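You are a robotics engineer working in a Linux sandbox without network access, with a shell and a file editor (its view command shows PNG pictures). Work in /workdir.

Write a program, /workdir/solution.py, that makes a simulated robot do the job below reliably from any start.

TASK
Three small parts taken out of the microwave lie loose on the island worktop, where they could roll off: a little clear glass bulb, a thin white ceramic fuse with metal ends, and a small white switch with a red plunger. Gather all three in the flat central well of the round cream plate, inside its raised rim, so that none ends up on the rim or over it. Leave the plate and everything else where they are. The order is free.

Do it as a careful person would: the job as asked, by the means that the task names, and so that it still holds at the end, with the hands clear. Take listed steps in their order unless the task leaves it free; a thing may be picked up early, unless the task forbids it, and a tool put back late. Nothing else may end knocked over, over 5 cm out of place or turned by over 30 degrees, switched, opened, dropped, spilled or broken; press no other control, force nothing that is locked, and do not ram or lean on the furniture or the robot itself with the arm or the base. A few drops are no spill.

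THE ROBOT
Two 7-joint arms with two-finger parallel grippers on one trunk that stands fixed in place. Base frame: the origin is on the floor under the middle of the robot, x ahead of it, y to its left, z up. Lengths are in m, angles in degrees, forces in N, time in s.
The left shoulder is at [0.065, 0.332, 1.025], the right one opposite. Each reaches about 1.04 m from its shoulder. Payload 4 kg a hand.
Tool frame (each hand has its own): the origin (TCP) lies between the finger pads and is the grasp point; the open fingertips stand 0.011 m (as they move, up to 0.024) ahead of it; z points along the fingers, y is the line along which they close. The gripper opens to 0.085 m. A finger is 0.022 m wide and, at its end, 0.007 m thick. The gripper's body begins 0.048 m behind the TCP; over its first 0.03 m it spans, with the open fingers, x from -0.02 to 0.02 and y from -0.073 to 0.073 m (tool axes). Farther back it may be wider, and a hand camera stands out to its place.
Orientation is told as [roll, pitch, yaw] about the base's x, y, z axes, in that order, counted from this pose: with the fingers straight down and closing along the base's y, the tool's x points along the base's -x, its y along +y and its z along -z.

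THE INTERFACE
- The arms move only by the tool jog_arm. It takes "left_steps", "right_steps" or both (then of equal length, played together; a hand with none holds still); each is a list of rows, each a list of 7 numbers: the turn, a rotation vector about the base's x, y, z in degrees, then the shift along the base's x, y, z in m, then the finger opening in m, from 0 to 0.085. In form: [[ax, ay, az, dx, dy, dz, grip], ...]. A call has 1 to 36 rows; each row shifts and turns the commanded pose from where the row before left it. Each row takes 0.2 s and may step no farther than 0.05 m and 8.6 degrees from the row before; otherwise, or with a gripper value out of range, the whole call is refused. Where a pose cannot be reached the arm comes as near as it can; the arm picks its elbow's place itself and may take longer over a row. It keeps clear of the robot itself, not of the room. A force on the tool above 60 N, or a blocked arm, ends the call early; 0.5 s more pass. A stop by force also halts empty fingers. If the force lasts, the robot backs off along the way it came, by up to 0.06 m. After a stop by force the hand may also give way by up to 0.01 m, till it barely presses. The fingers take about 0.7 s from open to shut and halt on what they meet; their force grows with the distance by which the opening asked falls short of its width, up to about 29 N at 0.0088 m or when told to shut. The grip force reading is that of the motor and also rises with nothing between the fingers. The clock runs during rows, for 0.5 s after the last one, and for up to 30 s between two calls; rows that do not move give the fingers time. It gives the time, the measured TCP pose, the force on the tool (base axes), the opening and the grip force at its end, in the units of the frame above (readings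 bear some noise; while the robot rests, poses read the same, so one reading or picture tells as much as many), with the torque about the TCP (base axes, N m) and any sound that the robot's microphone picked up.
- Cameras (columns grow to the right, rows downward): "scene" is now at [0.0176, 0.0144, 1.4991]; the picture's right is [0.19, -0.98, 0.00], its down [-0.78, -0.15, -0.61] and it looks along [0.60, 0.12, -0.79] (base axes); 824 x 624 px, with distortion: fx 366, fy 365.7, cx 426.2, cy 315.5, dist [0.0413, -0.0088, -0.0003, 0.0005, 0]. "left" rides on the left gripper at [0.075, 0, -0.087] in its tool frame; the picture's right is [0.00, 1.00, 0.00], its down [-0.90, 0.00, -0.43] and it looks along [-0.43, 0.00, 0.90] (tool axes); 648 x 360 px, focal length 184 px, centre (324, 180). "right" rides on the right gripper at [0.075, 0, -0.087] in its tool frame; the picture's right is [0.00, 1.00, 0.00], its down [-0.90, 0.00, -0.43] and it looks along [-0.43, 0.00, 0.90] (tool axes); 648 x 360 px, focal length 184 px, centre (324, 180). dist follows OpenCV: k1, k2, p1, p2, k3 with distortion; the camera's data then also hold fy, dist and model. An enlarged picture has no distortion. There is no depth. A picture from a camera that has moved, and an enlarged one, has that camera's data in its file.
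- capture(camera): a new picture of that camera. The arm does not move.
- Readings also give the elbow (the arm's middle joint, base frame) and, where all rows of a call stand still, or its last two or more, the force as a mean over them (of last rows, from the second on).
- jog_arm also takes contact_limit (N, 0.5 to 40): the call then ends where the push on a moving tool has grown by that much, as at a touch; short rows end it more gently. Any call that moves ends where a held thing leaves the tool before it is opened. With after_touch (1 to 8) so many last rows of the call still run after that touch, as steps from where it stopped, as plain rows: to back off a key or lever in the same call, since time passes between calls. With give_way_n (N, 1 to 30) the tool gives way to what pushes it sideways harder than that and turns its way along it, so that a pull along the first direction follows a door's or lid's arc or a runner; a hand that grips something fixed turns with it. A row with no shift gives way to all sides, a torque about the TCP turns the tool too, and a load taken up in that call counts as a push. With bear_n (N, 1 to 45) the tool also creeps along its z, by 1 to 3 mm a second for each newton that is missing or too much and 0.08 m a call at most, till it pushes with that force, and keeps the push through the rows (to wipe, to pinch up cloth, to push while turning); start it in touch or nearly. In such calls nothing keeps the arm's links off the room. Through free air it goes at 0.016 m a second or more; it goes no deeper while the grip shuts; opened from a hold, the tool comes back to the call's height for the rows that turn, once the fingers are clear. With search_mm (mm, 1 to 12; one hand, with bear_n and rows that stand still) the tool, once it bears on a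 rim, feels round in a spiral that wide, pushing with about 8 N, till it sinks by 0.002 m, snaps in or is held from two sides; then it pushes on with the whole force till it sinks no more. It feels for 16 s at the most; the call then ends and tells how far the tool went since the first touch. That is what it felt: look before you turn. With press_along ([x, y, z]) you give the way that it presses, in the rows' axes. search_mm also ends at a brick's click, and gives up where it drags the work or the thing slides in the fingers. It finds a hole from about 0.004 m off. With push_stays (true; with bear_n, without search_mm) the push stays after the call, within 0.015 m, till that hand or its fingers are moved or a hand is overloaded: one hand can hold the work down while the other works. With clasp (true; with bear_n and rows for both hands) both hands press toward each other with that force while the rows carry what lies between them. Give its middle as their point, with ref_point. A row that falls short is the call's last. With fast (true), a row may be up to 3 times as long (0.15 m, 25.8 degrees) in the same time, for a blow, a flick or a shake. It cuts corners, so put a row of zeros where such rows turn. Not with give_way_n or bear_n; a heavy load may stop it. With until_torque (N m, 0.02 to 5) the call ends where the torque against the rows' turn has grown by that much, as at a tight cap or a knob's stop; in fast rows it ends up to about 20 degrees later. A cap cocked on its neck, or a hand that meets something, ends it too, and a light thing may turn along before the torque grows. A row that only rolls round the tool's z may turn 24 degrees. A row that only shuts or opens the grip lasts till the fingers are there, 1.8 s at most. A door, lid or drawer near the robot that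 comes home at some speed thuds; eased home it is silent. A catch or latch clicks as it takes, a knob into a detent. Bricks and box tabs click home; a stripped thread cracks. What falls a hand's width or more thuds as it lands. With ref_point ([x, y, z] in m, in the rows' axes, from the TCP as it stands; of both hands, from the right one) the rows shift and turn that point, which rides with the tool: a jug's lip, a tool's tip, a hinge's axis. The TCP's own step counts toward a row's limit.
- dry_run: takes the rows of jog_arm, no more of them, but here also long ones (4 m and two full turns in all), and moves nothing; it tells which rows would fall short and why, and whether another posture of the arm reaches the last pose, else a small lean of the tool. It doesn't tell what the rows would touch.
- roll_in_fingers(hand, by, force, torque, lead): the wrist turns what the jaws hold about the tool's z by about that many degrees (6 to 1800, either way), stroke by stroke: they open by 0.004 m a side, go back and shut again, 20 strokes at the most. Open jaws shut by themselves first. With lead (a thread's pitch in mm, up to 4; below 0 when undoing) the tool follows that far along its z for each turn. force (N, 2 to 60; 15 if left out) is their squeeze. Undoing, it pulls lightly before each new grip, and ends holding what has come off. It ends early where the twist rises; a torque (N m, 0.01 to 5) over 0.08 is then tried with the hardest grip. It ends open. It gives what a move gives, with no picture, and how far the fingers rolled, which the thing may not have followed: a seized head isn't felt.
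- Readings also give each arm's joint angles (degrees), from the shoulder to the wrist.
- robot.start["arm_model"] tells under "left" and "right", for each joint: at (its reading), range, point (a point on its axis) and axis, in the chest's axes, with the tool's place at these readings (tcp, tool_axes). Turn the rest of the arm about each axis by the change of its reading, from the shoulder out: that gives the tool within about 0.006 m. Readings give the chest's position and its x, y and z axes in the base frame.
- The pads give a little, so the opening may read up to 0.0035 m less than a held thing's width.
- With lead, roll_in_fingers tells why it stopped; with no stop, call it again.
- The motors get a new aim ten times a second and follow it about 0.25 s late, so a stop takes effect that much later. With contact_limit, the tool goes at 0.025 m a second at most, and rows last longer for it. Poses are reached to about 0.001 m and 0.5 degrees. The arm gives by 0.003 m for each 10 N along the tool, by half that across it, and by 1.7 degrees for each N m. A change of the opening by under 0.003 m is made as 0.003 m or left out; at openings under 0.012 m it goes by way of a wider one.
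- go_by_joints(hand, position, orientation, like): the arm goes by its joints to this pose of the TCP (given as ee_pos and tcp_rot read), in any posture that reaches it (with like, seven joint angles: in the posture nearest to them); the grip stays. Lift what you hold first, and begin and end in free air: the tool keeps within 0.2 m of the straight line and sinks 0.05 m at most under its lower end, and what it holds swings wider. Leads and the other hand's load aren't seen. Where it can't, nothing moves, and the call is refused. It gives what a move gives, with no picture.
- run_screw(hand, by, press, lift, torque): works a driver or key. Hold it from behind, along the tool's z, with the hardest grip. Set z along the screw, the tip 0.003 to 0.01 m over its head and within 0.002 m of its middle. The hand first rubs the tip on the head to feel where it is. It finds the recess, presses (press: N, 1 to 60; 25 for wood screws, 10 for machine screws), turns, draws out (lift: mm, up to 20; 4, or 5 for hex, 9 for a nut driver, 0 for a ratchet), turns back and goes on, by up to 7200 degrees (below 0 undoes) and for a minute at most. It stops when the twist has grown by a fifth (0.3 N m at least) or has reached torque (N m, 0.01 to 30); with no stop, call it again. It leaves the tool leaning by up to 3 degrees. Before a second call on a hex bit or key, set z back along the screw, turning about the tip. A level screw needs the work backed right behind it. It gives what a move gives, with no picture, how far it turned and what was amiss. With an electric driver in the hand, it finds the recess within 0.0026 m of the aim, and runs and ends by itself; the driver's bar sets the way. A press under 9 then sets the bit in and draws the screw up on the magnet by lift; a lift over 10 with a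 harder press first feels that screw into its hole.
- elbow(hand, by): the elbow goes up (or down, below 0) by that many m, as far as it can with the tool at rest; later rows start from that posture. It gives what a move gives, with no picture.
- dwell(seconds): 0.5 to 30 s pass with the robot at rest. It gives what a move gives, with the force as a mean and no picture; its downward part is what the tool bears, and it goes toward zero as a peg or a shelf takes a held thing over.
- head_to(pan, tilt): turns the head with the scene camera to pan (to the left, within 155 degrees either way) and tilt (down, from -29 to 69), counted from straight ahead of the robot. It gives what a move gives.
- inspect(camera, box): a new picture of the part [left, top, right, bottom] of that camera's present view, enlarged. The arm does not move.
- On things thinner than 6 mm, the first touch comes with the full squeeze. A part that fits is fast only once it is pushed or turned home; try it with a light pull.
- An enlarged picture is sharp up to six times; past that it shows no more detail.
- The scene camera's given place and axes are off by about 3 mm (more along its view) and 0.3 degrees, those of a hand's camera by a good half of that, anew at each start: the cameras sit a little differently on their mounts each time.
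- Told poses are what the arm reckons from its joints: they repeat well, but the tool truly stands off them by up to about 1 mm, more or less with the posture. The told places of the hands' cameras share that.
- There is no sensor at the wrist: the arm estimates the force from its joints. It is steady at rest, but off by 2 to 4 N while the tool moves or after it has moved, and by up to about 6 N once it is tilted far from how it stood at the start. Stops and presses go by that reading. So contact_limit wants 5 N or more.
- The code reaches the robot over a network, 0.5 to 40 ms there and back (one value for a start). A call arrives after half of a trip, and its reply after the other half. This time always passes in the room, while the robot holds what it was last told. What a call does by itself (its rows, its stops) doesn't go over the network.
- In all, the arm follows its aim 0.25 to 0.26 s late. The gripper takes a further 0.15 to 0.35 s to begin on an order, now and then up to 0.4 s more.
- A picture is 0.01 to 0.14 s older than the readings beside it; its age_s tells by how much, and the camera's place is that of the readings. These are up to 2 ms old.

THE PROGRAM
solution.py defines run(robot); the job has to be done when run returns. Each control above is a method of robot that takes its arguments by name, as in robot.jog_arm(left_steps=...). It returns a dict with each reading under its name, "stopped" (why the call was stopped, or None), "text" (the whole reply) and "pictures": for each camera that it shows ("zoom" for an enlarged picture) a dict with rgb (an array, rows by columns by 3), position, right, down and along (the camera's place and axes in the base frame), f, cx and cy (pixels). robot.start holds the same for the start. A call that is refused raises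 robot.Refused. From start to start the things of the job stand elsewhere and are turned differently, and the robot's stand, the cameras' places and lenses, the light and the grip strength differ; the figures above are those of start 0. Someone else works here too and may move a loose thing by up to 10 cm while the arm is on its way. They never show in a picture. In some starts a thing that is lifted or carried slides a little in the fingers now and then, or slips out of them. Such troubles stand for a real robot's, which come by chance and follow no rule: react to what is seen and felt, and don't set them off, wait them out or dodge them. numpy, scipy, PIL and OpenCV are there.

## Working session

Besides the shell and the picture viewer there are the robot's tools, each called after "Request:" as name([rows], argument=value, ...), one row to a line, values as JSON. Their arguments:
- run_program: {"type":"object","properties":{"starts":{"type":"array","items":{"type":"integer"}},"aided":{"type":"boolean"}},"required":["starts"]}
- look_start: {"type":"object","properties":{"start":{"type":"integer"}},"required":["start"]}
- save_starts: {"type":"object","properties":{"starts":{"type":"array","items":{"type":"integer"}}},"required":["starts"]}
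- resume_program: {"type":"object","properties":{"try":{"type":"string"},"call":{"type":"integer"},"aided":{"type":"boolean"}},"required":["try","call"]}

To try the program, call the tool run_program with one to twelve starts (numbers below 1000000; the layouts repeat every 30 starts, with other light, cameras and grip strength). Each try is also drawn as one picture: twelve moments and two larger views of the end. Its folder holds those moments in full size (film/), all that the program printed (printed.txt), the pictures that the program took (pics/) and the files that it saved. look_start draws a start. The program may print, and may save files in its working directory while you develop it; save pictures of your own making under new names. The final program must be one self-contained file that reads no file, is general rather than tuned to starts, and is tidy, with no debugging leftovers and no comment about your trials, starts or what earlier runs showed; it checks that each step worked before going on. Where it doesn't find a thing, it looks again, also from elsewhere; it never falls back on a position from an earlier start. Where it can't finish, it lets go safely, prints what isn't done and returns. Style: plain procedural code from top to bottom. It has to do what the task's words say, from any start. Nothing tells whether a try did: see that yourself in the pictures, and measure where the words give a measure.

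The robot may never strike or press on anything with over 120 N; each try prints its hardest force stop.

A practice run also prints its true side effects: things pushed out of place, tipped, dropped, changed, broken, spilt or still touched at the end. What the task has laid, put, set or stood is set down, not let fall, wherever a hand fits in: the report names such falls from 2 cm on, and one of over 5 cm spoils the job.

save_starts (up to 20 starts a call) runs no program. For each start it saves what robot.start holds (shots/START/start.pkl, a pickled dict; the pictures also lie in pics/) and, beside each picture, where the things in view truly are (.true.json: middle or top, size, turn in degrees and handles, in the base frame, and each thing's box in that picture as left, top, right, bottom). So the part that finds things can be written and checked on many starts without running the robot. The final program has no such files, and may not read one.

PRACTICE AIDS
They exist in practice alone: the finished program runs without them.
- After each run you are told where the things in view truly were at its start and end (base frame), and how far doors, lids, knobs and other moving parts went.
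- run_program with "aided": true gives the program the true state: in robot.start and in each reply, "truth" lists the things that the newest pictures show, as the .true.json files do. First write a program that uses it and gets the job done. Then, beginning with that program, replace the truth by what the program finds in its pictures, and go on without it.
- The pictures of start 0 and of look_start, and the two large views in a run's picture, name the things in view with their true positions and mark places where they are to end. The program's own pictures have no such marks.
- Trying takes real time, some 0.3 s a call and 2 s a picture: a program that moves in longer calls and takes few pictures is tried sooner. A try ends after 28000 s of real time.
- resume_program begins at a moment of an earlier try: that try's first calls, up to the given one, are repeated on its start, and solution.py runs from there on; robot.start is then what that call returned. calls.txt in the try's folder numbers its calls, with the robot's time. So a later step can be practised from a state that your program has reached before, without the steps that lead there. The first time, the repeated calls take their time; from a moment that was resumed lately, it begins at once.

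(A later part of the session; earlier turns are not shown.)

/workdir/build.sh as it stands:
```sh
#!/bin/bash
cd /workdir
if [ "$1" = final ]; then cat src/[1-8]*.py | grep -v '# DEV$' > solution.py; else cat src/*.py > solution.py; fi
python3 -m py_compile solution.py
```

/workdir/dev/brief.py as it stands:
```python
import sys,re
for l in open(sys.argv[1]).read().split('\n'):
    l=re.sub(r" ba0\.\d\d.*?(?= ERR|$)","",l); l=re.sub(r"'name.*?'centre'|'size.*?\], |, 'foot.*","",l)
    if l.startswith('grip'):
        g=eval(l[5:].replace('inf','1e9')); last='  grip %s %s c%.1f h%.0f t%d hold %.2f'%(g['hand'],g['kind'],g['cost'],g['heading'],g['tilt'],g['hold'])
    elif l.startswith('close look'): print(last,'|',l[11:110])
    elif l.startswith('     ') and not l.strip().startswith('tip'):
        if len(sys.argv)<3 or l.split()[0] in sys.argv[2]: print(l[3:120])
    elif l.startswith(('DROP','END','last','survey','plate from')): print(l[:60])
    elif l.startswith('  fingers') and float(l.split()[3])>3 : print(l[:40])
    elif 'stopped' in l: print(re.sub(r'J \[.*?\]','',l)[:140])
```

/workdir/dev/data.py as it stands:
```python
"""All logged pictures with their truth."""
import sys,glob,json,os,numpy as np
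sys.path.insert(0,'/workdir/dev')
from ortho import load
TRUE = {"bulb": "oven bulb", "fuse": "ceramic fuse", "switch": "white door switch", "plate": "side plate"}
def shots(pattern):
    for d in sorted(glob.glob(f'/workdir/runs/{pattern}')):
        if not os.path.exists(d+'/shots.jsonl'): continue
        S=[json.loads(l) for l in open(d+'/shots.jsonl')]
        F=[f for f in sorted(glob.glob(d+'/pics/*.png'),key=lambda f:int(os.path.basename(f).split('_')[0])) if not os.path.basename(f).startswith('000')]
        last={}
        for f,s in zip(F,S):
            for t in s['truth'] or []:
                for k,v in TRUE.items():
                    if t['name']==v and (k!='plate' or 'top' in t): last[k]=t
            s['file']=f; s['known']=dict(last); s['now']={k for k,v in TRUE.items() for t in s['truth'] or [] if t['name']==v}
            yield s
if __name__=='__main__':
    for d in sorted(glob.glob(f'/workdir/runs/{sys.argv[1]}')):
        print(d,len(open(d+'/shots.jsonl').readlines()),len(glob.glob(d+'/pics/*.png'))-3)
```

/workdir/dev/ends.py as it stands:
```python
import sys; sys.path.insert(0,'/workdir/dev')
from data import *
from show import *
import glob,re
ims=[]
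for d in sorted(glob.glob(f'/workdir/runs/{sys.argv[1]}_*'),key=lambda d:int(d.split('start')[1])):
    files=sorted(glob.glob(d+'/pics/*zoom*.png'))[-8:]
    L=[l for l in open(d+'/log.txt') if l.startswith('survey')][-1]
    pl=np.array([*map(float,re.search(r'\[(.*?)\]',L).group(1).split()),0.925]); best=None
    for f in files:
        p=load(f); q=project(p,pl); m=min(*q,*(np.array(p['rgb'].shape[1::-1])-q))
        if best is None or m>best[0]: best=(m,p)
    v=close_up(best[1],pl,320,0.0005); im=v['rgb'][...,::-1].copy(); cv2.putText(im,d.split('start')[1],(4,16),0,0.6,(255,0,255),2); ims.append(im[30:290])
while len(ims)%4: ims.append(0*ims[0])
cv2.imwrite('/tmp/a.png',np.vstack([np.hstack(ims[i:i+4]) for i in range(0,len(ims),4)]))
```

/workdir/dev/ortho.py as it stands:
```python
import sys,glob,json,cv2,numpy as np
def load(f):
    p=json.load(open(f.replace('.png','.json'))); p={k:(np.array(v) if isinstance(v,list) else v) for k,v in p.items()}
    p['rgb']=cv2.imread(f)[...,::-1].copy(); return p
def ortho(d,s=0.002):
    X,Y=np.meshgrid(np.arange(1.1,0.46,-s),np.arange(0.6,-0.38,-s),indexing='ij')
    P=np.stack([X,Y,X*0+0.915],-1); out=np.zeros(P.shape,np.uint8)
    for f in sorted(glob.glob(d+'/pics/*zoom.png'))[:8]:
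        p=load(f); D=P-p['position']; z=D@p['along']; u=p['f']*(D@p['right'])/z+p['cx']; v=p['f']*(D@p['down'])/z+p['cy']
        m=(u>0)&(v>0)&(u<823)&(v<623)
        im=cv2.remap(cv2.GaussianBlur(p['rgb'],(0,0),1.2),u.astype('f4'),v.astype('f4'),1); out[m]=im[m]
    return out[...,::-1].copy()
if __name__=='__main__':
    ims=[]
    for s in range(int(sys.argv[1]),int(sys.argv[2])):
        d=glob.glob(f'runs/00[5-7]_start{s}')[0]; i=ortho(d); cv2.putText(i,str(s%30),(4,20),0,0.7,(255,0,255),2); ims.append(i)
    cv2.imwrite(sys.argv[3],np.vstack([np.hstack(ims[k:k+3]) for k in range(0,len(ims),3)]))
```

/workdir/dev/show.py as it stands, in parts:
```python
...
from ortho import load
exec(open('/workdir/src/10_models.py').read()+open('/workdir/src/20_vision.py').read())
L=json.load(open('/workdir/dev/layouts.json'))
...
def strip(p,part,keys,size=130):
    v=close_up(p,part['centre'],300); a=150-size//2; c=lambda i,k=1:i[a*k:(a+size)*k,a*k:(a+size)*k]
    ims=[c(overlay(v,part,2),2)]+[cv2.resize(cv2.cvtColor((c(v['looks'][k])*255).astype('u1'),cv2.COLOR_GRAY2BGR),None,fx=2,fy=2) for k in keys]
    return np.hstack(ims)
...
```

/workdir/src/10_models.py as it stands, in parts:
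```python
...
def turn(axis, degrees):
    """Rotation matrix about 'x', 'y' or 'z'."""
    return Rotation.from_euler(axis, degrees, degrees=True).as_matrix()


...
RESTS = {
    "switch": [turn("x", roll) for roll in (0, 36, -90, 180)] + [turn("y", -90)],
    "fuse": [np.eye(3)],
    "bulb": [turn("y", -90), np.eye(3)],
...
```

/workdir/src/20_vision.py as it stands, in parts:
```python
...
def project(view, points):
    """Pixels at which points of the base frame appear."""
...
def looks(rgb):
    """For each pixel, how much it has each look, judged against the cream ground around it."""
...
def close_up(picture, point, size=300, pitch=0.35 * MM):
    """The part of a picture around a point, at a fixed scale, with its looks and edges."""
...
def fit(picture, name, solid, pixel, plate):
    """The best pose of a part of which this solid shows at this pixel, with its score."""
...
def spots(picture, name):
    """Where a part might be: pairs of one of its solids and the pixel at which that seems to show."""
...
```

Request:
run_program(starts=[118,133,135,136,139,141,142,149], aided=true)

```text
start 118: the program ran to its end; ended at 362 s after 238 calls; force stops 0; side effects: none; picture: runs/013_start118/film.png
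truly, at the start (base frame, m): oven bulb middle [0.629, -0.194, 0.941], turned -153.0 degrees; side plate top [0.665, -0.022, 0.921], turned -84.0 degrees; ceramic fuse middle [0.61, 0.153, 0.918], turned -77.0 degrees; white door switch middle [0.657, 0.381, 0.923], turned -80.0 degrees
truly, at the end (base frame, m): oven bulb middle [0.662, -0.053, 0.947], turned -154.0 degrees; side plate top [0.665, -0.022, 0.921], turned -83.0 degrees; ceramic fuse middle [0.637, -0.012, 0.924], turned -90.0 degrees; white door switch middle [0.684, -0.01, 0.929], turned 60.0 degrees
truly, parts that move: white door switch plunger slides from 0 (shut) to 10 (open) mm: -0 at the start, -0 to -0 on the way, -0 at the end; multimeter dial turns from -60 (shut) to 60 (open) degrees: -60 at the start, -60 to -60 on the way, -60 at the end; centre left drawer slides from 0 (shut) to 420 (open) mm: 0 at the start, 0 to 0 on the way, 0 at the end; outer right drawer slides from 0 (shut) to 420 (open) mm: 0 at the start, 0 to 0 on the way, 0 at the end; centre right drawer slides from 0 (shut) to 420 (open) mm: 0 at the start, 0 to 0 on the way, 0 at the end
All three parts are in the well of the plate.

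start 133: the program ran to its end; ended at 508 s after 334 calls; force stops 0; side effects: none; picture: runs/013_start133/film.png
truly, at the start (base frame, m): oven bulb middle [0.933, -0.082, 0.941], turned 27.0 degrees; side plate top [0.679, -0.105, 0.921], turned 28.0 degrees; ceramic fuse middle [0.638, 0.065, 0.918], turned 178.0 degrees; white door switch middle [0.63, 0.112, 0.923], turned 73.0 degrees; side plate middle [0.679, -0.105, 0.925], turned 28.0 degrees
truly, at the end (base frame, m): oven bulb middle [0.687, -0.124, 0.932], turned -91.0 degrees; side plate top [0.679, -0.105, 0.921], turned 28.0 degrees; ceramic fuse middle [0.641, -0.097, 0.924], turned 168.0 degrees; white door switch middle [0.667, 0.04, 0.931], turned -55.0 degrees
truly, parts that move: centre left drawer slides from 0 (shut) to 420 (open) mm: 0 at the start, 0 to 0 on the way, 0 at the end; multimeter dial turns from -60 (shut) to 60 (open) degrees: -60 at the start, -60 to -60 on the way, -60 at the end; white door switch plunger slides from 0 (shut) to 10 (open) mm: -0 at the start, -0 to -0 on the way, -0 at the end; centre right drawer slides from 0 (shut) to 420 (open) mm: 0 at the start, 0 to 0 on the way, 0 at the end
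Not done, not seen in the well of the plate: switch

start 135: the program ran to its end; ended at 373 s after 244 calls; force stops 0; side effects: none; picture: runs/013_start135/film.png
truly, at the start (base frame, m): oven bulb middle [0.761, -0.215, 0.941], turned 125.0 degrees; side plate top [0.725, -0.022, 0.921], turned 1.0 degrees; ceramic fuse middle [0.646, 0.136, 0.918], turned 101.0 degrees; white door switch middle [0.684, 0.309, 0.923], turned -23.0 degrees; side plate middle [0.725, -0.022, 0.925], turned 1.0 degrees
truly, at the end (base frame, m): oven bulb middle [0.718, -0.058, 0.932], turned 68.0 degrees; side plate top [0.725, -0.022, 0.921], turned 1.0 degrees; ceramic fuse middle [0.698, -0.01, 0.924], turned -125.0 degrees; white door switch middle [0.745, -0.009, 0.931], turned -118.0 degrees
truly, parts that move: white door switch plunger slides from 0 (shut) to 10 (open) mm: -0 at the start, -0 to -0 on the way, -0 at the end; multimeter dial turns from -60 (shut) to 60 (open) degrees: -60 at the start, -60 to -60 on the way, -60 at the end; centre left drawer slides from 0 (shut) to 420 (open) mm: 0 at the start, 0 to 0 on the way, 0 at the end; outer right drawer slides from 0 (shut) to 420 (open) mm: 0 at the start, 0 to 0 on the way, 0 at the end; centre right drawer slides from 0 (shut) to 420 (open) mm: 0 at the start, 0 to 0 on the way, 0 at the end
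All three parts are in the well of the plate.

start 136: the program ran to its end; ended at 358 s after 239 calls; force stops 0; side effects: none; picture: runs/013_start136/film.png
truly, at the start (base frame, m): oven bulb middle [0.848, -0.063, 0.941], turned 70.0 degrees; side plate top [0.648, 0.005, 0.921], turned 13.0 degrees; ceramic fuse middle [0.686, 0.386, 0.918], turned -75.0 degrees; white door switch middle [0.609, 0.371, 0.923], turned 122.0 degrees; beach towel middle [0.693, -0.848, 0.878], its own corners [[0.508, -0.263, 0.871], [0.509, -1.19, 0.552], [0.847, -1.356, 0.836], [1.165, -0.503, 0.918]], 70% lying open
truly, at the end (base frame, m): oven bulb middle [0.643, -0.024, 0.932], turned 75.0 degrees; side plate top [0.648, 0.005, 0.921], turned 13.0 degrees; ceramic fuse middle [0.623, 0.017, 0.924], turned -74.0 degrees; white door switch middle [0.667, 0.022, 0.931], turned 78.0 degrees
truly, parts that move: white door switch plunger slides from 0 (shut) to 10 (open) mm: -0 at the start, -0 to 2.3 on the way, -0 at the end; multimeter dial turns from -60 (shut) to 60 (open) degrees: -60 at the start, -60 to -60 on the way, -60 at the end; centre left drawer slides from 0 (shut) to 420 (open) mm: 0 at the start, 0 to 0 on the way, 0 at the end; outer right drawer slides from 0 (shut) to 420 (open) mm: 0 at the start, 0 to 0 on the way, 0 at the end; centre right drawer slides from 0 (shut) to 420 (open) mm: 0 at the start, 0 to 0 on the way, 0 at the end
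All three parts are in the well of the plate.

start 139: the program ran to its end; ended at 330 s after 228 calls; force stops 0; side effects: none; picture: runs/013_start139/film.png
truly, at the start (base frame, m): oven bulb middle [0.698, -0.145, 0.941], turned -80.0 degrees; side plate top [0.733, 0.013, 0.921], turned 109.0 degrees; white door switch middle [0.865, 0.318, 0.923], turned -75.0 degrees
truly, at the end (base frame, m): oven bulb middle [0.708, 0.025, 0.932], turned -73.0 degrees; side plate top [0.733, 0.013, 0.921], turned 109.0 degrees; ceramic fuse middle [0.709, 0.037, 0.924], turned -168.0 degrees; white door switch middle [0.757, 0.035, 0.929], turned -59.0 degrees
truly, parts that move: white door switch plunger slides from 0 (shut) to 10 (open) mm: -0 at the start, -0 to 2.6 on the way, -0 at the end; multimeter dial turns from -60 (shut) to 60 (open) degrees: -60 at the start, -60 to -60 on the way, -60 at the end; centre left drawer slides from 0 (shut) to 420 (open) mm: 0 at the start, 0 to 0 on the way, 0 at the end; centre right drawer slides from 0 (shut) to 420 (open) mm: 0 at the start, 0 to 0 on the way, 0 at the end; outer right drawer slides from 0 (shut) to 420 (open) mm: 0 at the start, 0 to 0 on the way, 0 at the end
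All three parts are in the well of the plate.

start 141: the program ran to its end; ended at 402 s after 256 calls; force stops 0; side effects: none; picture: runs/013_start141/film.png
truly, at the start (base frame, m): oven bulb middle [0.654, -0.227, 0.941], turned 67.0 degrees; side plate top [0.741, -0.015, 0.921], turned 96.0 degrees; ceramic fuse middle [0.596, 0.343, 0.918], turned -84.0 degrees; white door switch middle [0.663, 0.132, 0.923], turned -103.0 degrees; white door switch plunger middle [0.653, 0.137, 0.926], slid to -0.0 (shut 0.0, open 0.01); side plate middle [0.741, -0.015, 0.925], turned 96.0 degrees
truly, at the end (base frame, m): oven bulb middle [0.742, -0.048, 0.932], turned -95.0 degrees; side plate top [0.741, -0.015, 0.921], turned 96.0 degrees; ceramic fuse middle [0.713, -0.009, 0.924], turned -57.0 degrees; white door switch middle [0.76, 0.005, 0.929], turned 125.0 degrees
truly, parts that move: white door switch plunger slides from 0 (shut) to 10 (open) mm: -0 at the start, -0 to -0 on the way, -0 at the end; centre left drawer slides from 0 (shut) to 420 (open) mm: 0 at the start, 0 to 0 on the way, 0 at the end; multimeter dial turns from -60 (shut) to 60 (open) degrees: -60 at the start, -60 to -60 on the way, -60 at the end; centre right drawer slides from 0 (shut) to 420 (open) mm: 0 at the start, 0 to 0 on the way, 0 at the end; outer right drawer slides from 0 (shut) to 420 (open) mm: 0 at the start, 0 to 0 on the way, 0 at the end
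All three parts are in the well of the plate.

start 142: the program ran to its end; ended at 402 s after 255 calls; force stops 0; side effects: none; picture: runs/013_start142/film.png
truly, at the start (base frame, m): oven bulb middle [0.66, -0.211, 0.941], turned -165.0 degrees; side plate top [0.646, -0.046, 0.921], turned 145.0 degrees; ceramic fuse middle [0.673, 0.254, 0.918], turned -49.0 degrees; white door switch middle [0.554, 0.282, 0.923], turned -14.0 degrees; side plate middle [0.646, -0.046, 0.925], turned 145.0 degrees
truly, at the end (base frame, m): oven bulb middle [0.645, -0.081, 0.932], turned 86.0 degrees; side plate top [0.646, -0.046, 0.921], turned 145.0 degrees; ceramic fuse middle [0.621, -0.034, 0.924], turned -79.0 degrees; white door switch middle [0.665, -0.029, 0.929], turned -64.0 degrees
truly, parts that move: white door switch plunger slides from 0 (shut) to 10 (open) mm: -0 at the start, -0 to -0 on the way, -0 at the end; centre left drawer slides from 0 (shut) to 420 (open) mm: 0 at the start, 0 to 0 on the way, 0 at the end; multimeter dial turns from -60 (shut) to 60 (open) degrees: -60 at the start, -60 to -60 on the way, -60 at the end; outer right drawer slides from 0 (shut) to 420 (open) mm: 0 at the start, 0 to 0 on the way, 0 at the end; centre right drawer slides from 0 (shut) to 420 (open) mm: 0 at the start, 0 to 0 on the way, 0 at the end
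All three parts are in the well of the plate.

start 149: the program ran to its end; ended at 395 s after 251 calls; force stops 0; side effects: none; picture: runs/013_start149/film.png
truly, at the start (base frame, m): oven bulb middle [0.6, -0.137, 0.941], turned -166.0 degrees; side plate top [0.711, 0.033, 0.921], turned -73.0 degrees; ceramic fuse middle [0.725, 0.209, 0.918], turned -13.0 degrees; white door switch middle [0.711, 0.424, 0.923], turned 165.0 degrees; beach towel middle [0.743, -0.798, 0.878], its own corners [[0.558, -0.213, 0.871], [0.559, -1.14, 0.552], [0.898, -1.306, 0.836], [1.215, -0.453, 0.918]], 70% lying open
truly, at the end (base frame, m): oven bulb middle [0.7, -0.001, 0.932], turned -104.0 degrees; side plate top [0.711, 0.033, 0.921], turned -73.0 degrees; ceramic fuse middle [0.688, 0.046, 0.924], turned -25.0 degrees; white door switch middle [0.727, 0.047, 0.929], turned 81.0 degrees
truly, parts that move: white door switch plunger slides from 0 (shut) to 10 (open) mm: -0 at the start, -0 to -0 on the way, -0 at the end; multimeter dial turns from -60 (shut) to 60 (open) degrees: -60 at the start, -60 to -60 on the way, -60 at the end; centre left drawer slides from 0 (shut) to 420 (open) mm: 0 at the start, 0 to 0 on the way, 0 at the end; outer right drawer slides from 0 (shut) to 420 (open) mm: 0 at the start, 0 to 0 on the way, 0 at the end; centre right drawer slides from 0 (shut) to 420 (open) mm: 0 at the start, 0 to 0 on the way, 0 at the end
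All three parts are in the well of the plate.
```

```bash
cd /workdir && export OMP_NUM_THREADS=1 OPENBLAS_NUM_THREADS=1; python3 dev/brief.py runs/013_start133/log.txt switch | cut -c1-130 | grep -v "^survey\|fuse\|bulb" | head -20; for s in 135 136 139; do echo == $s; python3 dev/brief.py runs/013_start$s/log.txt switch | cut -c1-130 | grep -v "^survey\|fuse\|bulb" | sed -n '/DROP/,$p' | head -8; done; python3 dev/ends.py 013; python3 - <<'EOF'
import sys; sys.path.insert(0,'/workdir/dev')
from data import *
from show import *
ims=[]
S=[s for s in shots('013_start133') if s['kind']=='zoom' and 'switch' in s['now'] and s['known']['switch']['tilt']>10]
hs=[s for s in S if s['cam']=='scene']; hh=[s for s in S if s['cam']!='scene']
for s in hs[:1]+hs[-1:]+hh[:1]+hh[-1:]:
    p=load(s['file']); t=s['known']['switch']; print(t)
    ims.append(close_up(p,np.array(t['centre']),320,0.00025)['rgb'][...,::-1])
a=cv2.imread('/tmp/a.png'); cv2.imwrite('/tmp/a.png',np.vstack([a,np.hstack(ims)]))
EOF
```

```text
  switch [0.6185 0.1057 0.923 ] yaw 74 rest 0 score 0.68 ERR [-11.5  -6.3   0. ] tilt 0 dyaw 0 
  grip left ends c-1.0 h-16 t25 hold 0.78 | switch [0.6312 0.1106 0.923 ] yaw 72 rest 0 score 0.86 ERR [ 1.2 -1.4  0. ] tilt 0 dya
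  grip left ends c-1.0 h-18 t25 hold 0.78 | switch [0.6312 0.1105 0.923 ] yaw 72 rest 0 score 0.85 ERR [ 1.2 -1.5  0. ] tilt 0 dya
last look 0.68 [0. 0.] 0.0
  fingers 0.028999999999999998 0.036 17.
DROP switch 0.15 [0.65  0.047 0.977]
  switch NOT SEEN (true {: [0.667, 0.04, 0.931], 'yaw': -55.0, 'tilt': 90
  switch NOT SEEN (true {: [0.667, 0.04, 0.931], 'yaw': -55.0, 'tilt': 90
  switch NOT SEEN (true {: [0.667, 0.04, 0.931], 'yaw': -55.0, 'tilt': 90
  switch NOT SEEN (true {: [0.667, 0.04, 0.931], 'yaw': -55.0, 'tilt': 90
  move left [0.6216 0.0656 0.9344] -2 55 -0 err [ 0.3 -0.5  3.3]  F [4.0, -0.2, 0.9] w 0.0209 0.1 t 174.7 stopped in row 9 (left h
  fingers 0.0 0.0061 29.1 [3.9, -0.8, 1.
  switch NOT SEEN (true {: [0.667, 0.04, 0.931], 'yaw': -55.0, 'tilt': 90
  switch NOT SEEN (true {: [0.667, 0.04, 0.931], 'yaw': -55.0, 'tilt': 90
  switch NOT SEEN (true {: [0.667, 0.04, 0.931], 'yaw': -55.0, 'tilt': 90
  switch NOT SEEN (true {: [0.667, 0.04, 0.931], 'yaw': -55.0, 'tilt': 90
  fingers 0.015 0.0215 18.1 [0.9, 0.4, -
  switch NOT SEEN (true {: [0.667, 0.04, 0.931], 'yaw': -55.0, 'tilt': 90
  switch NOT SEEN (true {: [0.667, 0.04, 0.931], 'yaw': -55.0, 'tilt': 90
  switch NOT SEEN (true {: [0.667, 0.04, 0.931], 'yaw': -55.0, 'tilt': 90
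== 135
DROP switch 0.085 [0.727 0.065 0.977]
  switch [0.7168 0.0395 0.9333] yaw 259 rest 1 score 0.56 ERR [-6.2 -1.5  0.3] tilt 38 dyaw -2 
  grip left ends c0.8 h-11 t25 hold 0.58 | switch [0.7248 0.0414 0.9337] yaw 262 rest 1 score 0.77 ERR [1.8 0.4 0.7] tilt 38 dyaw 
  grip left ends c0.4 h-9 t25 hold 0.51 | switch [0.7246 0.0416 0.9334] yaw 262 rest 1 score 0.76 ERR [1.6 0.6 0.4] tilt 38 dyaw 0
last look 0.78 [0. 0.] 0.0
  fingers 0.028999999999999998 0.0365 22
plate from hand plate [ 0.7279 -0.023 ] ERR [ 2.9 -1. ] tilt
  move left [ 0.7437 -0.0088  0.9493] -28 25 -0 err [0.4 0.5 5.5]  F [-2.0, 0.7, 3.5] w 0.0365 22.3 t 123.4 stopped in row 13 (lef
== 136
DROP switch 0.075 [0.653 0.08  0.976]
  switch [0.6515 0.0768 0.9352] yaw 67 rest 1 score 0.62 ERR [-5.5 -1.2 -0.8] tilt 46 dyaw 2 
  grip left ends c-0.2 h-24 t15 hold 0.57 | switch [0.659  0.077  0.9358] yaw 65 rest 1 score 0.79 ERR [ 2.  -1.  -0.2] tilt 46 dy
  grip left ends c-0.2 h-26 t15 hold 0.61 | switch [0.659  0.0771 0.9353] yaw 66 rest 1 score 0.80 ERR [ 2.  -0.9 -0.7] tilt 46 dy
last look 0.74 [0. 0.] 0.0
  fingers 0.028999999999999998 0.0361 20
plate from hand plate [0.6505 0.0043] ERR [ 2.5 -0.7] tilt N
  switch [0.6606 0.0211 0.9304] yaw 80 rest 1 score 0.59 ERR [-6.4 -0.9 -0.6] tilt 36 dyaw 2 
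== 139
DROP switch 0.075 [0.765 0.079 0.977]
  switch [0.7682 0.0741 0.9338] yaw 295 rest 1 score 0.72 ERR [8.2 0.1 0.8] tilt 47 dyaw -3 
  grip right ends c1.0 h26 t30 hold 0.69 | switch [0.7574 0.0725 0.933 ] yaw 297 rest 1 score 0.71 ERR [-2.6 -1.5 -0. ] tilt 47 dy
  grip right ends c1.3 h28 t30 hold 0.69 | switch [0.7574 0.0724 0.9338] yaw 296 rest 1 score 0.71 ERR [-2.6 -1.6  0.8] tilt 47 dy
last look 0.65 [0. 0.] 0.0
  fingers 0.028999999999999998 0.0363 24
plate from hand plate [0.7321 0.0133] ERR [-0.9  0.3] tilt N
  switch [0.7667 0.035  0.929 ] yaw 302 rest 0 score 0.73 ERR [9.7 0.  0. ] tilt 0 dyaw 2 
{'name': 'white door switch', 'centre': [0.667, 0.04, 0.931], 'size': [0.036, 0.01, 0.016], 'yaw': -55.0, 'tilt': 90, 'foot_top_z': [0.915, 0.948]}
{'name': 'white door switch', 'centre': [0.667, 0.04, 0.931], 'size': [0.036, 0.01, 0.016], 'yaw': -55.0, 'tilt': 90, 'foot_top_z': [0.915, 0.948]}
{'name': 'white door switch', 'centre': [0.667, 0.04, 0.931], 'size': [0.036, 0.01, 0.016], 'yaw': -55.0, 'tilt': 90, 'foot_top_z': [0.915, 0.948]}
{'name': 'white door switch', 'centre': [0.667, 0.04, 0.931], 'size': [0.036, 0.01, 0.016], 'yaw': -55.0, 'tilt': 90, 'foot_top_z': [0.915, 0.948]}
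```

View /tmp/a.png

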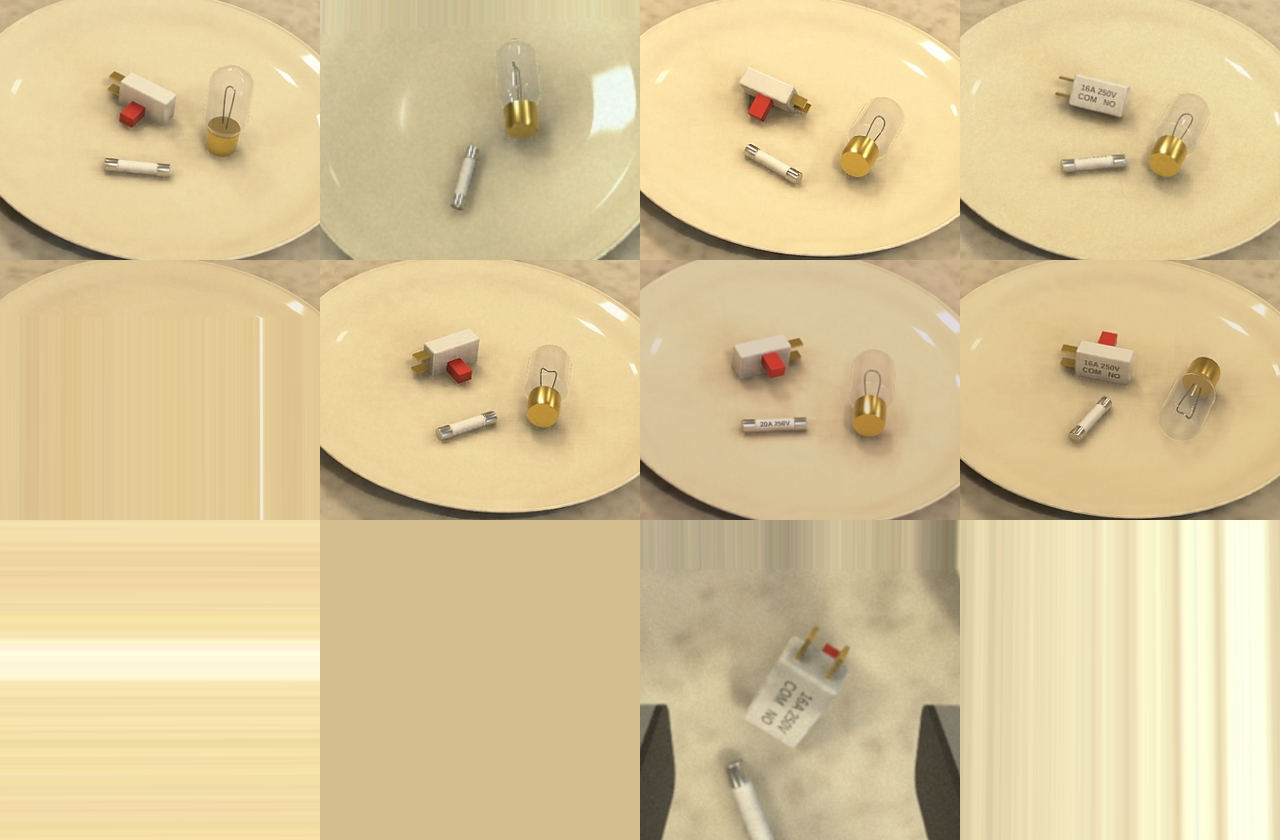

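```bash
cd /workdir && export OMP_NUM_THREADS=1 OPENBLAS_NUM_THREADS=1; python3 - <<'EOF'
p='src/10_models.py'; s=open(p).read()
a='''    "switch": [turn("x", roll) for roll in (0, 36, -90, 180)] + [turn("y", -90)],
'''
b='''    "switch": [turn("y", pitch) @ turn("x", roll)
               for roll, pitch in ((0, 0), (36, 0), (-90, 0), (180, 0), (0, -90), (90, -42), (90, 40))],
'''
assert a in s; open(p,'w').write(s.replace(a,b))
EOF
./build.sh; cat dev/test_head.py | head -40; cat > /tmp/t.py <<'EOF'
import sys; sys.path.insert(0,'/workdir/dev')
from data import *
from show import *
ims=[]
for s in shots('013_start133'):
    if s['kind']!='zoom' or 'switch' not in s['known'] or s['known']['switch']['tilt']<10: continue
    t=s['known']['switch']; p=load(s['file']); q=project(p,t['centre'])
    if min(*q,*(np.array(p['rgb'].shape[1::-1])-q))<40: continue
    pl=np.array(s['known']['plate']['top'][:2]); p['looks']=looks(p['rgb'])
    R=[fit(p,'switch',*x,pl) for x in spots(p,'switch')]; r=max(R,key=lambda r:r['score'],default={'score':0})
    print(s['file'][-12:],s['cam'],len(R),'%.2f'%r['score'],r.get('rest'),r.get('yaw'),{k[:2]:round(float(x),2) for k,x in r.get('match',{}).items()},np.round((r.get('centre',0)-np.array(t['centre']))*1000))
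    if 'name' in r: ims.append(strip(p,r,['white'],140))
    if len(ims)>=6: break
while len(ims)%2: ims.append(0*ims[0])
cv2.imwrite('/tmp/a.png',np.vstack([np.hstack(ims[i:i+2]) for i in range(0,len(ims),2)]))
EOF
python3 /tmp/t.py
```

```text
import sys,pickle; sys.path.insert(0,'/workdir/dev')
from data import *
from show import *
def surveys(pattern):
    """(label, files, truth) for every distinct head survey."""
    out=[]; cur=None
    for s in shots(pattern):
        if s['cam']=='scene' and s['kind']=='scene': cur={'run':s['file'].split('/')[3],'files':[],'first':s['file'].split('/')[-1][:3]}; out.append(cur)
        elif s['cam']=='scene': cur['files'].append(s['file']); cur['known']=s['known']
    seen=set()
    for c in out:
        k=c['known']; T={n:(t.get('centre') or t['top'],t['yaw']) for n,t in k.items()}
        key=(c['run'],len(c['files']),str(sorted((n,np.round(v[0],2).tolist()) for n,v in T.items())))
        if key not in seen: seen.add(key); yield c['run']+'/'+c['first'],c['files'],T
def old():
    for s in range(60,90): yield f'old{s}',sorted(glob.glob(f'/workdir/runs/00[5-7]_start{s}/pics/*zoom.png')),L[str(s%30)]
def one(a):
    (label,files,T),names=a; out=[]
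    pics=[load(f) for f in files]
    for p in pics: p['looks']=looks(p['rgb'])
    for name in names:
        if name not in T: continue
        true=[];false=[];n=0;t=time.time()
        for p,fn in zip(pics,files):
            for so,px in spots(p,name):
                n+=1
                r=fit(p,name,so,px,np.array(T['plate'][0][:2]))
                if 'name' not in r: continue
                r['file']=fn; r['px']=px
                (true if np.linalg.norm(r['centre']-T[name][0])<0.018 else false).append(r)
        best=lambda R:max(R,key=lambda r:r['score']) if R else None
        out.append(dict(label=label,name=name,n=n,t=time.time()-t,true=best(true),false=best(false),T=T,files=files,falses=[r for r in false if r['score']>0.45]))
    return out
f=lambda r:'%.2f r%d '%(r['score'],r['rest'])+' '.join('%s%.2f'%(k[:2],v) for k,v in sorted(r['match'].items()))
def report(R,name,n=8):
    R=[r for r in R if r['name']==name]; ims=[]
    keys={'bulb':['brass','wire'],'fuse':['white','metal'],'switch':['red','white']}[name]
    print(name,len(R),'spots %.0f time %.1f'%(np.mean([r['n'] for r in R]),np.mean([r['t'] for r in R])),'true',np.round(np.percentile([r['true']['score'] if r['true'] else 0 for r in R],[0,10,50]),2))
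    def pic(p,part,label):
        im=strip(p,part,keys,120 if name!='bulb' else 160); im=cv2.resize(im,(720,240)); cv2.putText(im,label,(2,14),0,0.5,(255,0,255),1); ims.append(im)
036_zoom.png left 4 0.58 5 305.0 {'ou': 0.47, 'ba': 0.93, 're': 0.61, 'wh': 0.77, 'br': 0.8} [-1.  1. -0.]
048_zoom.png scene 4 0.63 5 305.5 {'ou': 0.5, 'ba': 0.91, 're': 0.87, 'wh': 0.85, 'br': 0.8} [-11.  -5.  -0.]
060_zoom.png scene 4 0.65 5 307.5 {'ou': 0.53, 'ba': 0.93, 're': 0.86, 'wh': 0.84, 'br': 0.8} [-12.  -4.  -0.]
066_zoom.png scene 6 0.64 5 307.0 {'ou': 0.53, 'ba': 0.93, 're': 0.84, 'wh': 0.82, 'br': 0.79} [-12.  -4.  -0.]
079_zoom.png left 5 0.37 6 83.0 {'ou': 0.28, 'ba': 0.81, 're': 0.25, 'wh': 0.95, 'br': 0.43} [-101. -129.   -2.]
093_zoom.png right 6 0.65 5 306.0 {'ou': 0.51, 'ba': 0.98, 're': 0.88, 'wh': 0.82, 'br': 0.83} [ 1. -2. -0.]
```

View /tmp/a.png

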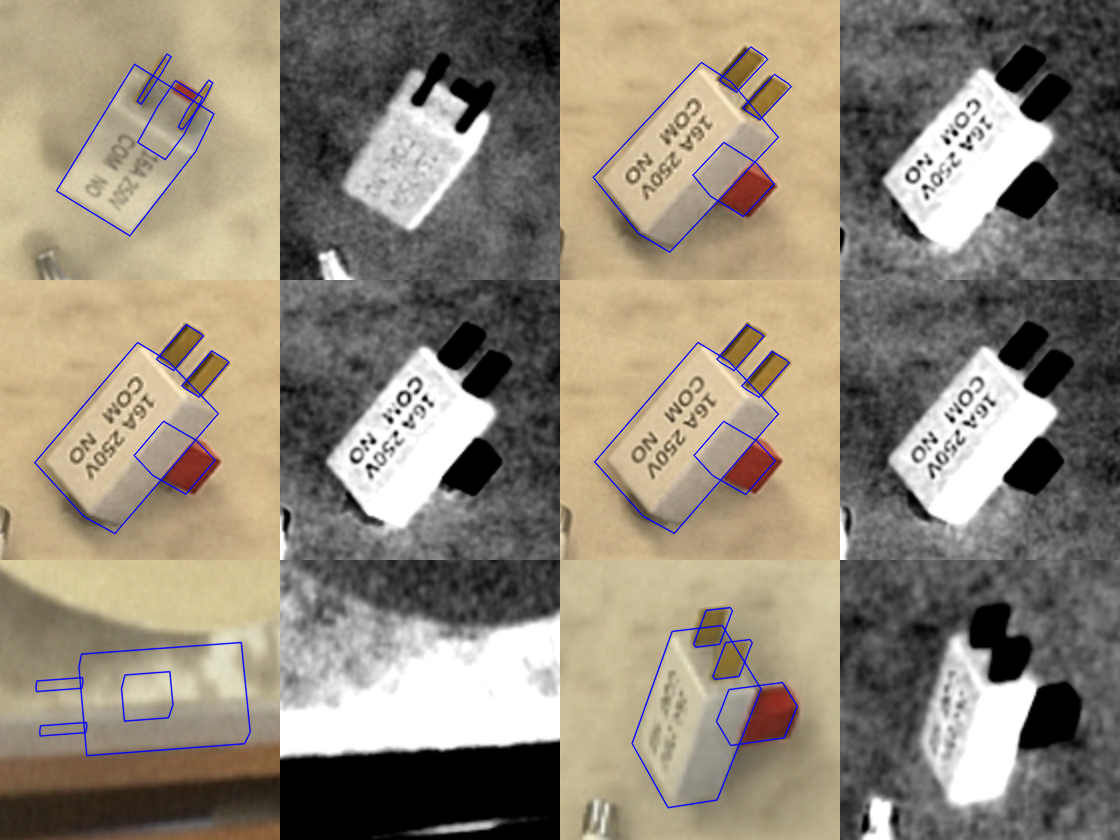

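```bash
cd /workdir && export OMP_NUM_THREADS=1 OPENBLAS_NUM_THREADS=1; time python3 dev/test_head.py '011*,old' switch 2>&1 | cut -c1-130 | tail -22
```

```text
Still running in the background as job /tmp/bash_jobs.1000/431efc68124b (pid 5030).
```

```bash
cat /tmp/bash_jobs.1000/431efc68124b/stdout /tmp/bash_jobs.1000/431efc68124b/stderr; grep -h "^survey" /workdir/runs/013_start118/log.txt | wc -l; grep -o " t [0-9.]*" /workdir/runs/013_start118/log.txt | head -2
```

```text
switch 83 spots 35 time 14.0 true [0.55 0.64 0.7 ]
  T 011_start95/054 0.55 r0 ba0.91 br0.60 ou0.61 re0.92 wh0.37 e=[-5. -2.] dy=-2
  T 011_start95/098 0.57 r0 ba0.91 br0.61 ou0.62 re0.92 wh0.39 e=[-5. -2.] dy=-2
  T 011_start95/139 0.60 r0 ba0.92 br0.65 ou0.65 re0.90 wh0.45 e=[-6. -2.] dy=-2
  T old68 0.63 r0 ba0.93 br0.56 ou0.55 re0.90 wh0.80 e=[3. 2.] dy=2
  T old82 0.63 r0 ba0.94 br0.51 ou0.55 re0.88 wh0.88 e=[-3. -9.] dy=-0
  T 011_start98/006 0.63 r0 ba0.94 br0.55 ou0.55 re0.87 wh0.85 e=[-4. -1.] dy=2
  T 011_start90/139 0.63 r0 ba0.86 br0.80 ou0.50 re0.91 wh0.76 e=[4. 3.] dy=-1
  T 011_start94/100 0.64 r0 ba0.86 br0.72 ou0.57 re0.87 wh0.67 e=[-2. -2.] dy=-2
  F 011_start94/006 0.45 r1 ba0.66 br0.47 ou0.46 re0.25 wh0.88 [0.877 0.591]
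  F old80 0.42 r1 ba0.26 br0.45 ou0.52 re0.25 wh0.92 [0.974 0.17 ]
  F 011_start96/144 0.42 r1 ba0.27 br0.45 ou0.53 re0.25 wh0.87 [1.026 0.21 ]
  F 011_start91/158 0.42 r1 ba0.27 br0.45 ou0.51 re0.25 wh0.91 [0.975 0.214]
  F old62 0.42 r1 ba0.28 br0.45 ou0.50 re0.25 wh0.93 [0.979 0.218]
  F old60 0.42 r1 ba0.33 br0.45 ou0.47 re0.25 wh0.94 [0.99  0.271]
  F old63 0.42 r1 ba0.28 br0.45 ou0.50 re0.25 wh0.92 [0.977 0.222]
  F old61 0.42 r1 ba0.27 br0.45 ou0.50 re0.25 wh0.92 [0.979 0.218]

real	10m2.722s
user	19m40.094s
sys	0m4.182s
7
 t 41.9
 t 44.0
```

View /tmp/a.png

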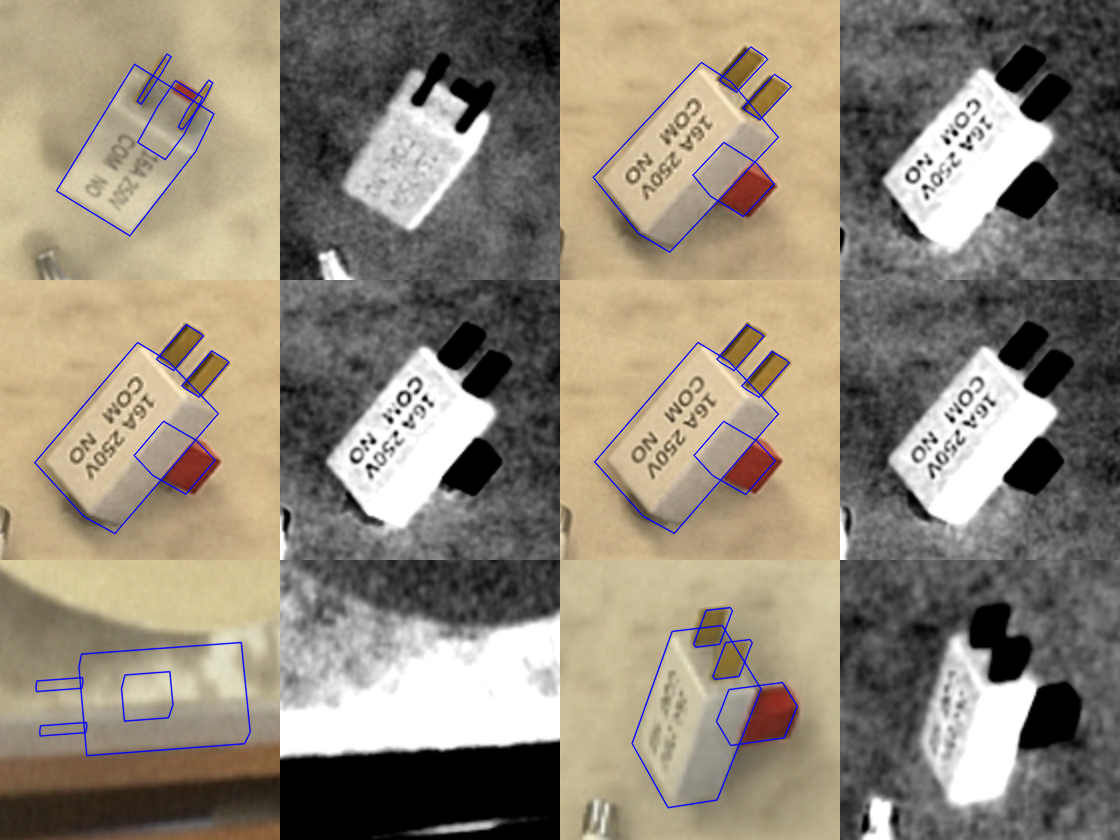

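```bash
cd /workdir && tail -22 dev/test_head.py | cut -c1-220; ls /tmp/*.pkl /tmp/*.png; grep -h "^     switch" runs/01[0-3]_*/log.txt | grep -v "NOT" | python3 -c "
import sys,re,numpy as np
R=[(float(re.search(r'score (\S+)',l).group(1)),float(re.search(r'wh(\S+)',l).group(1))) for l in sys.stdin]
R=np.array(R); print(len(R), np.percentile(R[:,0],[0,1,5,10,50]), np.percentile(R[:,1],[0,1,5,10,50]))"; for n in fuse bulb; do grep -h "^     $n" runs/01[0-3]_*/log.txt | python3 -c "
import sys,re,numpy as np
L=list(sys.stdin); R=[float(re.search(r'score (\S+)',l).group(1)) for l in L if 'NOT' not in l]
print(len(L),len(R), np.percentile(R,[0,1,5,10,50]))"; done; grep -l "^     \(fuse\|bulb\|switch\) NOT" runs/01[0-3]_*/log.txt
```

```text
        im=strip(p,part,keys,120 if name!='bulb' else 160); im=cv2.resize(im,(720,240)); cv2.putText(im,label,(2,14),0,0.5,(255,0,255),1); ims.append(im)
    for r in sorted(R,key=lambda r:r['true']['score'] if r['true'] else 0)[:n]:
        t=r['true']; T=r['T'][name]; m=180 if name=='fuse' else 360
        print('  T',r['label'],f(t)+' e=%s dy=%.0f'%(np.round((t['centre']-T[0])[:2]*1000),0 if name=='bulb' else (t['yaw']-T[1]+m/2)%m-m/2) if t else 'MISSED')
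        if len(ims)<4:
            if t: pic(load(t['file']),t,r['label'])
            else:
                P=[load(x) for x in r['files']]; p=max(P,key=lambda p:(lambda u,v:min(u,v,824-u,626-v))(*project(p,T[0])))
                pic(p,lay(name,0,*T[0][:2],T[1],np.array(r['T']['plate'][0][:2])),r['label'])
    shown=set()
    for r in sorted([r for r in R if r['false']],key=lambda r:-r['false']['score']):
        if r['label'].split('/')[0] in shown or len(shown)>=n: continue
        shown.add(r['label'].split('/')[0]); t=r['false']; print('  F',r['label'],f(t),np.round(t['centre'][:2],3))
        if len(ims)<10: pic(load(t['file']),t,'F '+r['label'])
    cv2.imwrite(f'/tmp/{name}.png',np.vstack([np.hstack(ims[i:i+2]) for i in range(0,len(ims)-1,2)]))
if __name__=='__main__':
    import multiprocessing as mp
    cv2.setNumThreads(1); names=sys.argv[2].split(',')
    S=[c for pat in sys.argv[1].split(',') for c in (old() if pat=='old' else surveys(pat))]
    with mp.Pool(2) as P: R=sum(P.map(one,[(c,names) for c in S],1),[])
    pickle.dump(R,open('/tmp/head.pkl','wb'))
    for name in names: report(R,name)
/tmp/a.png
/tmp/b.png
/tmp/bulb.png
/tmp/fuse.png
/tmp/head.pkl
/tmp/switch.png
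212 [0.55  0.57  0.59  0.621 0.68 ] [0.37   0.4665 0.63   0.651  0.77  ]
231 230 [0.61   0.6129 0.65   0.66   0.72  ]
231 231 [0.64 0.65 0.67 0.69 0.75]
runs/012_start123/log.txt
runs/013_start133/log.txt
runs/013_start139/log.txt
```

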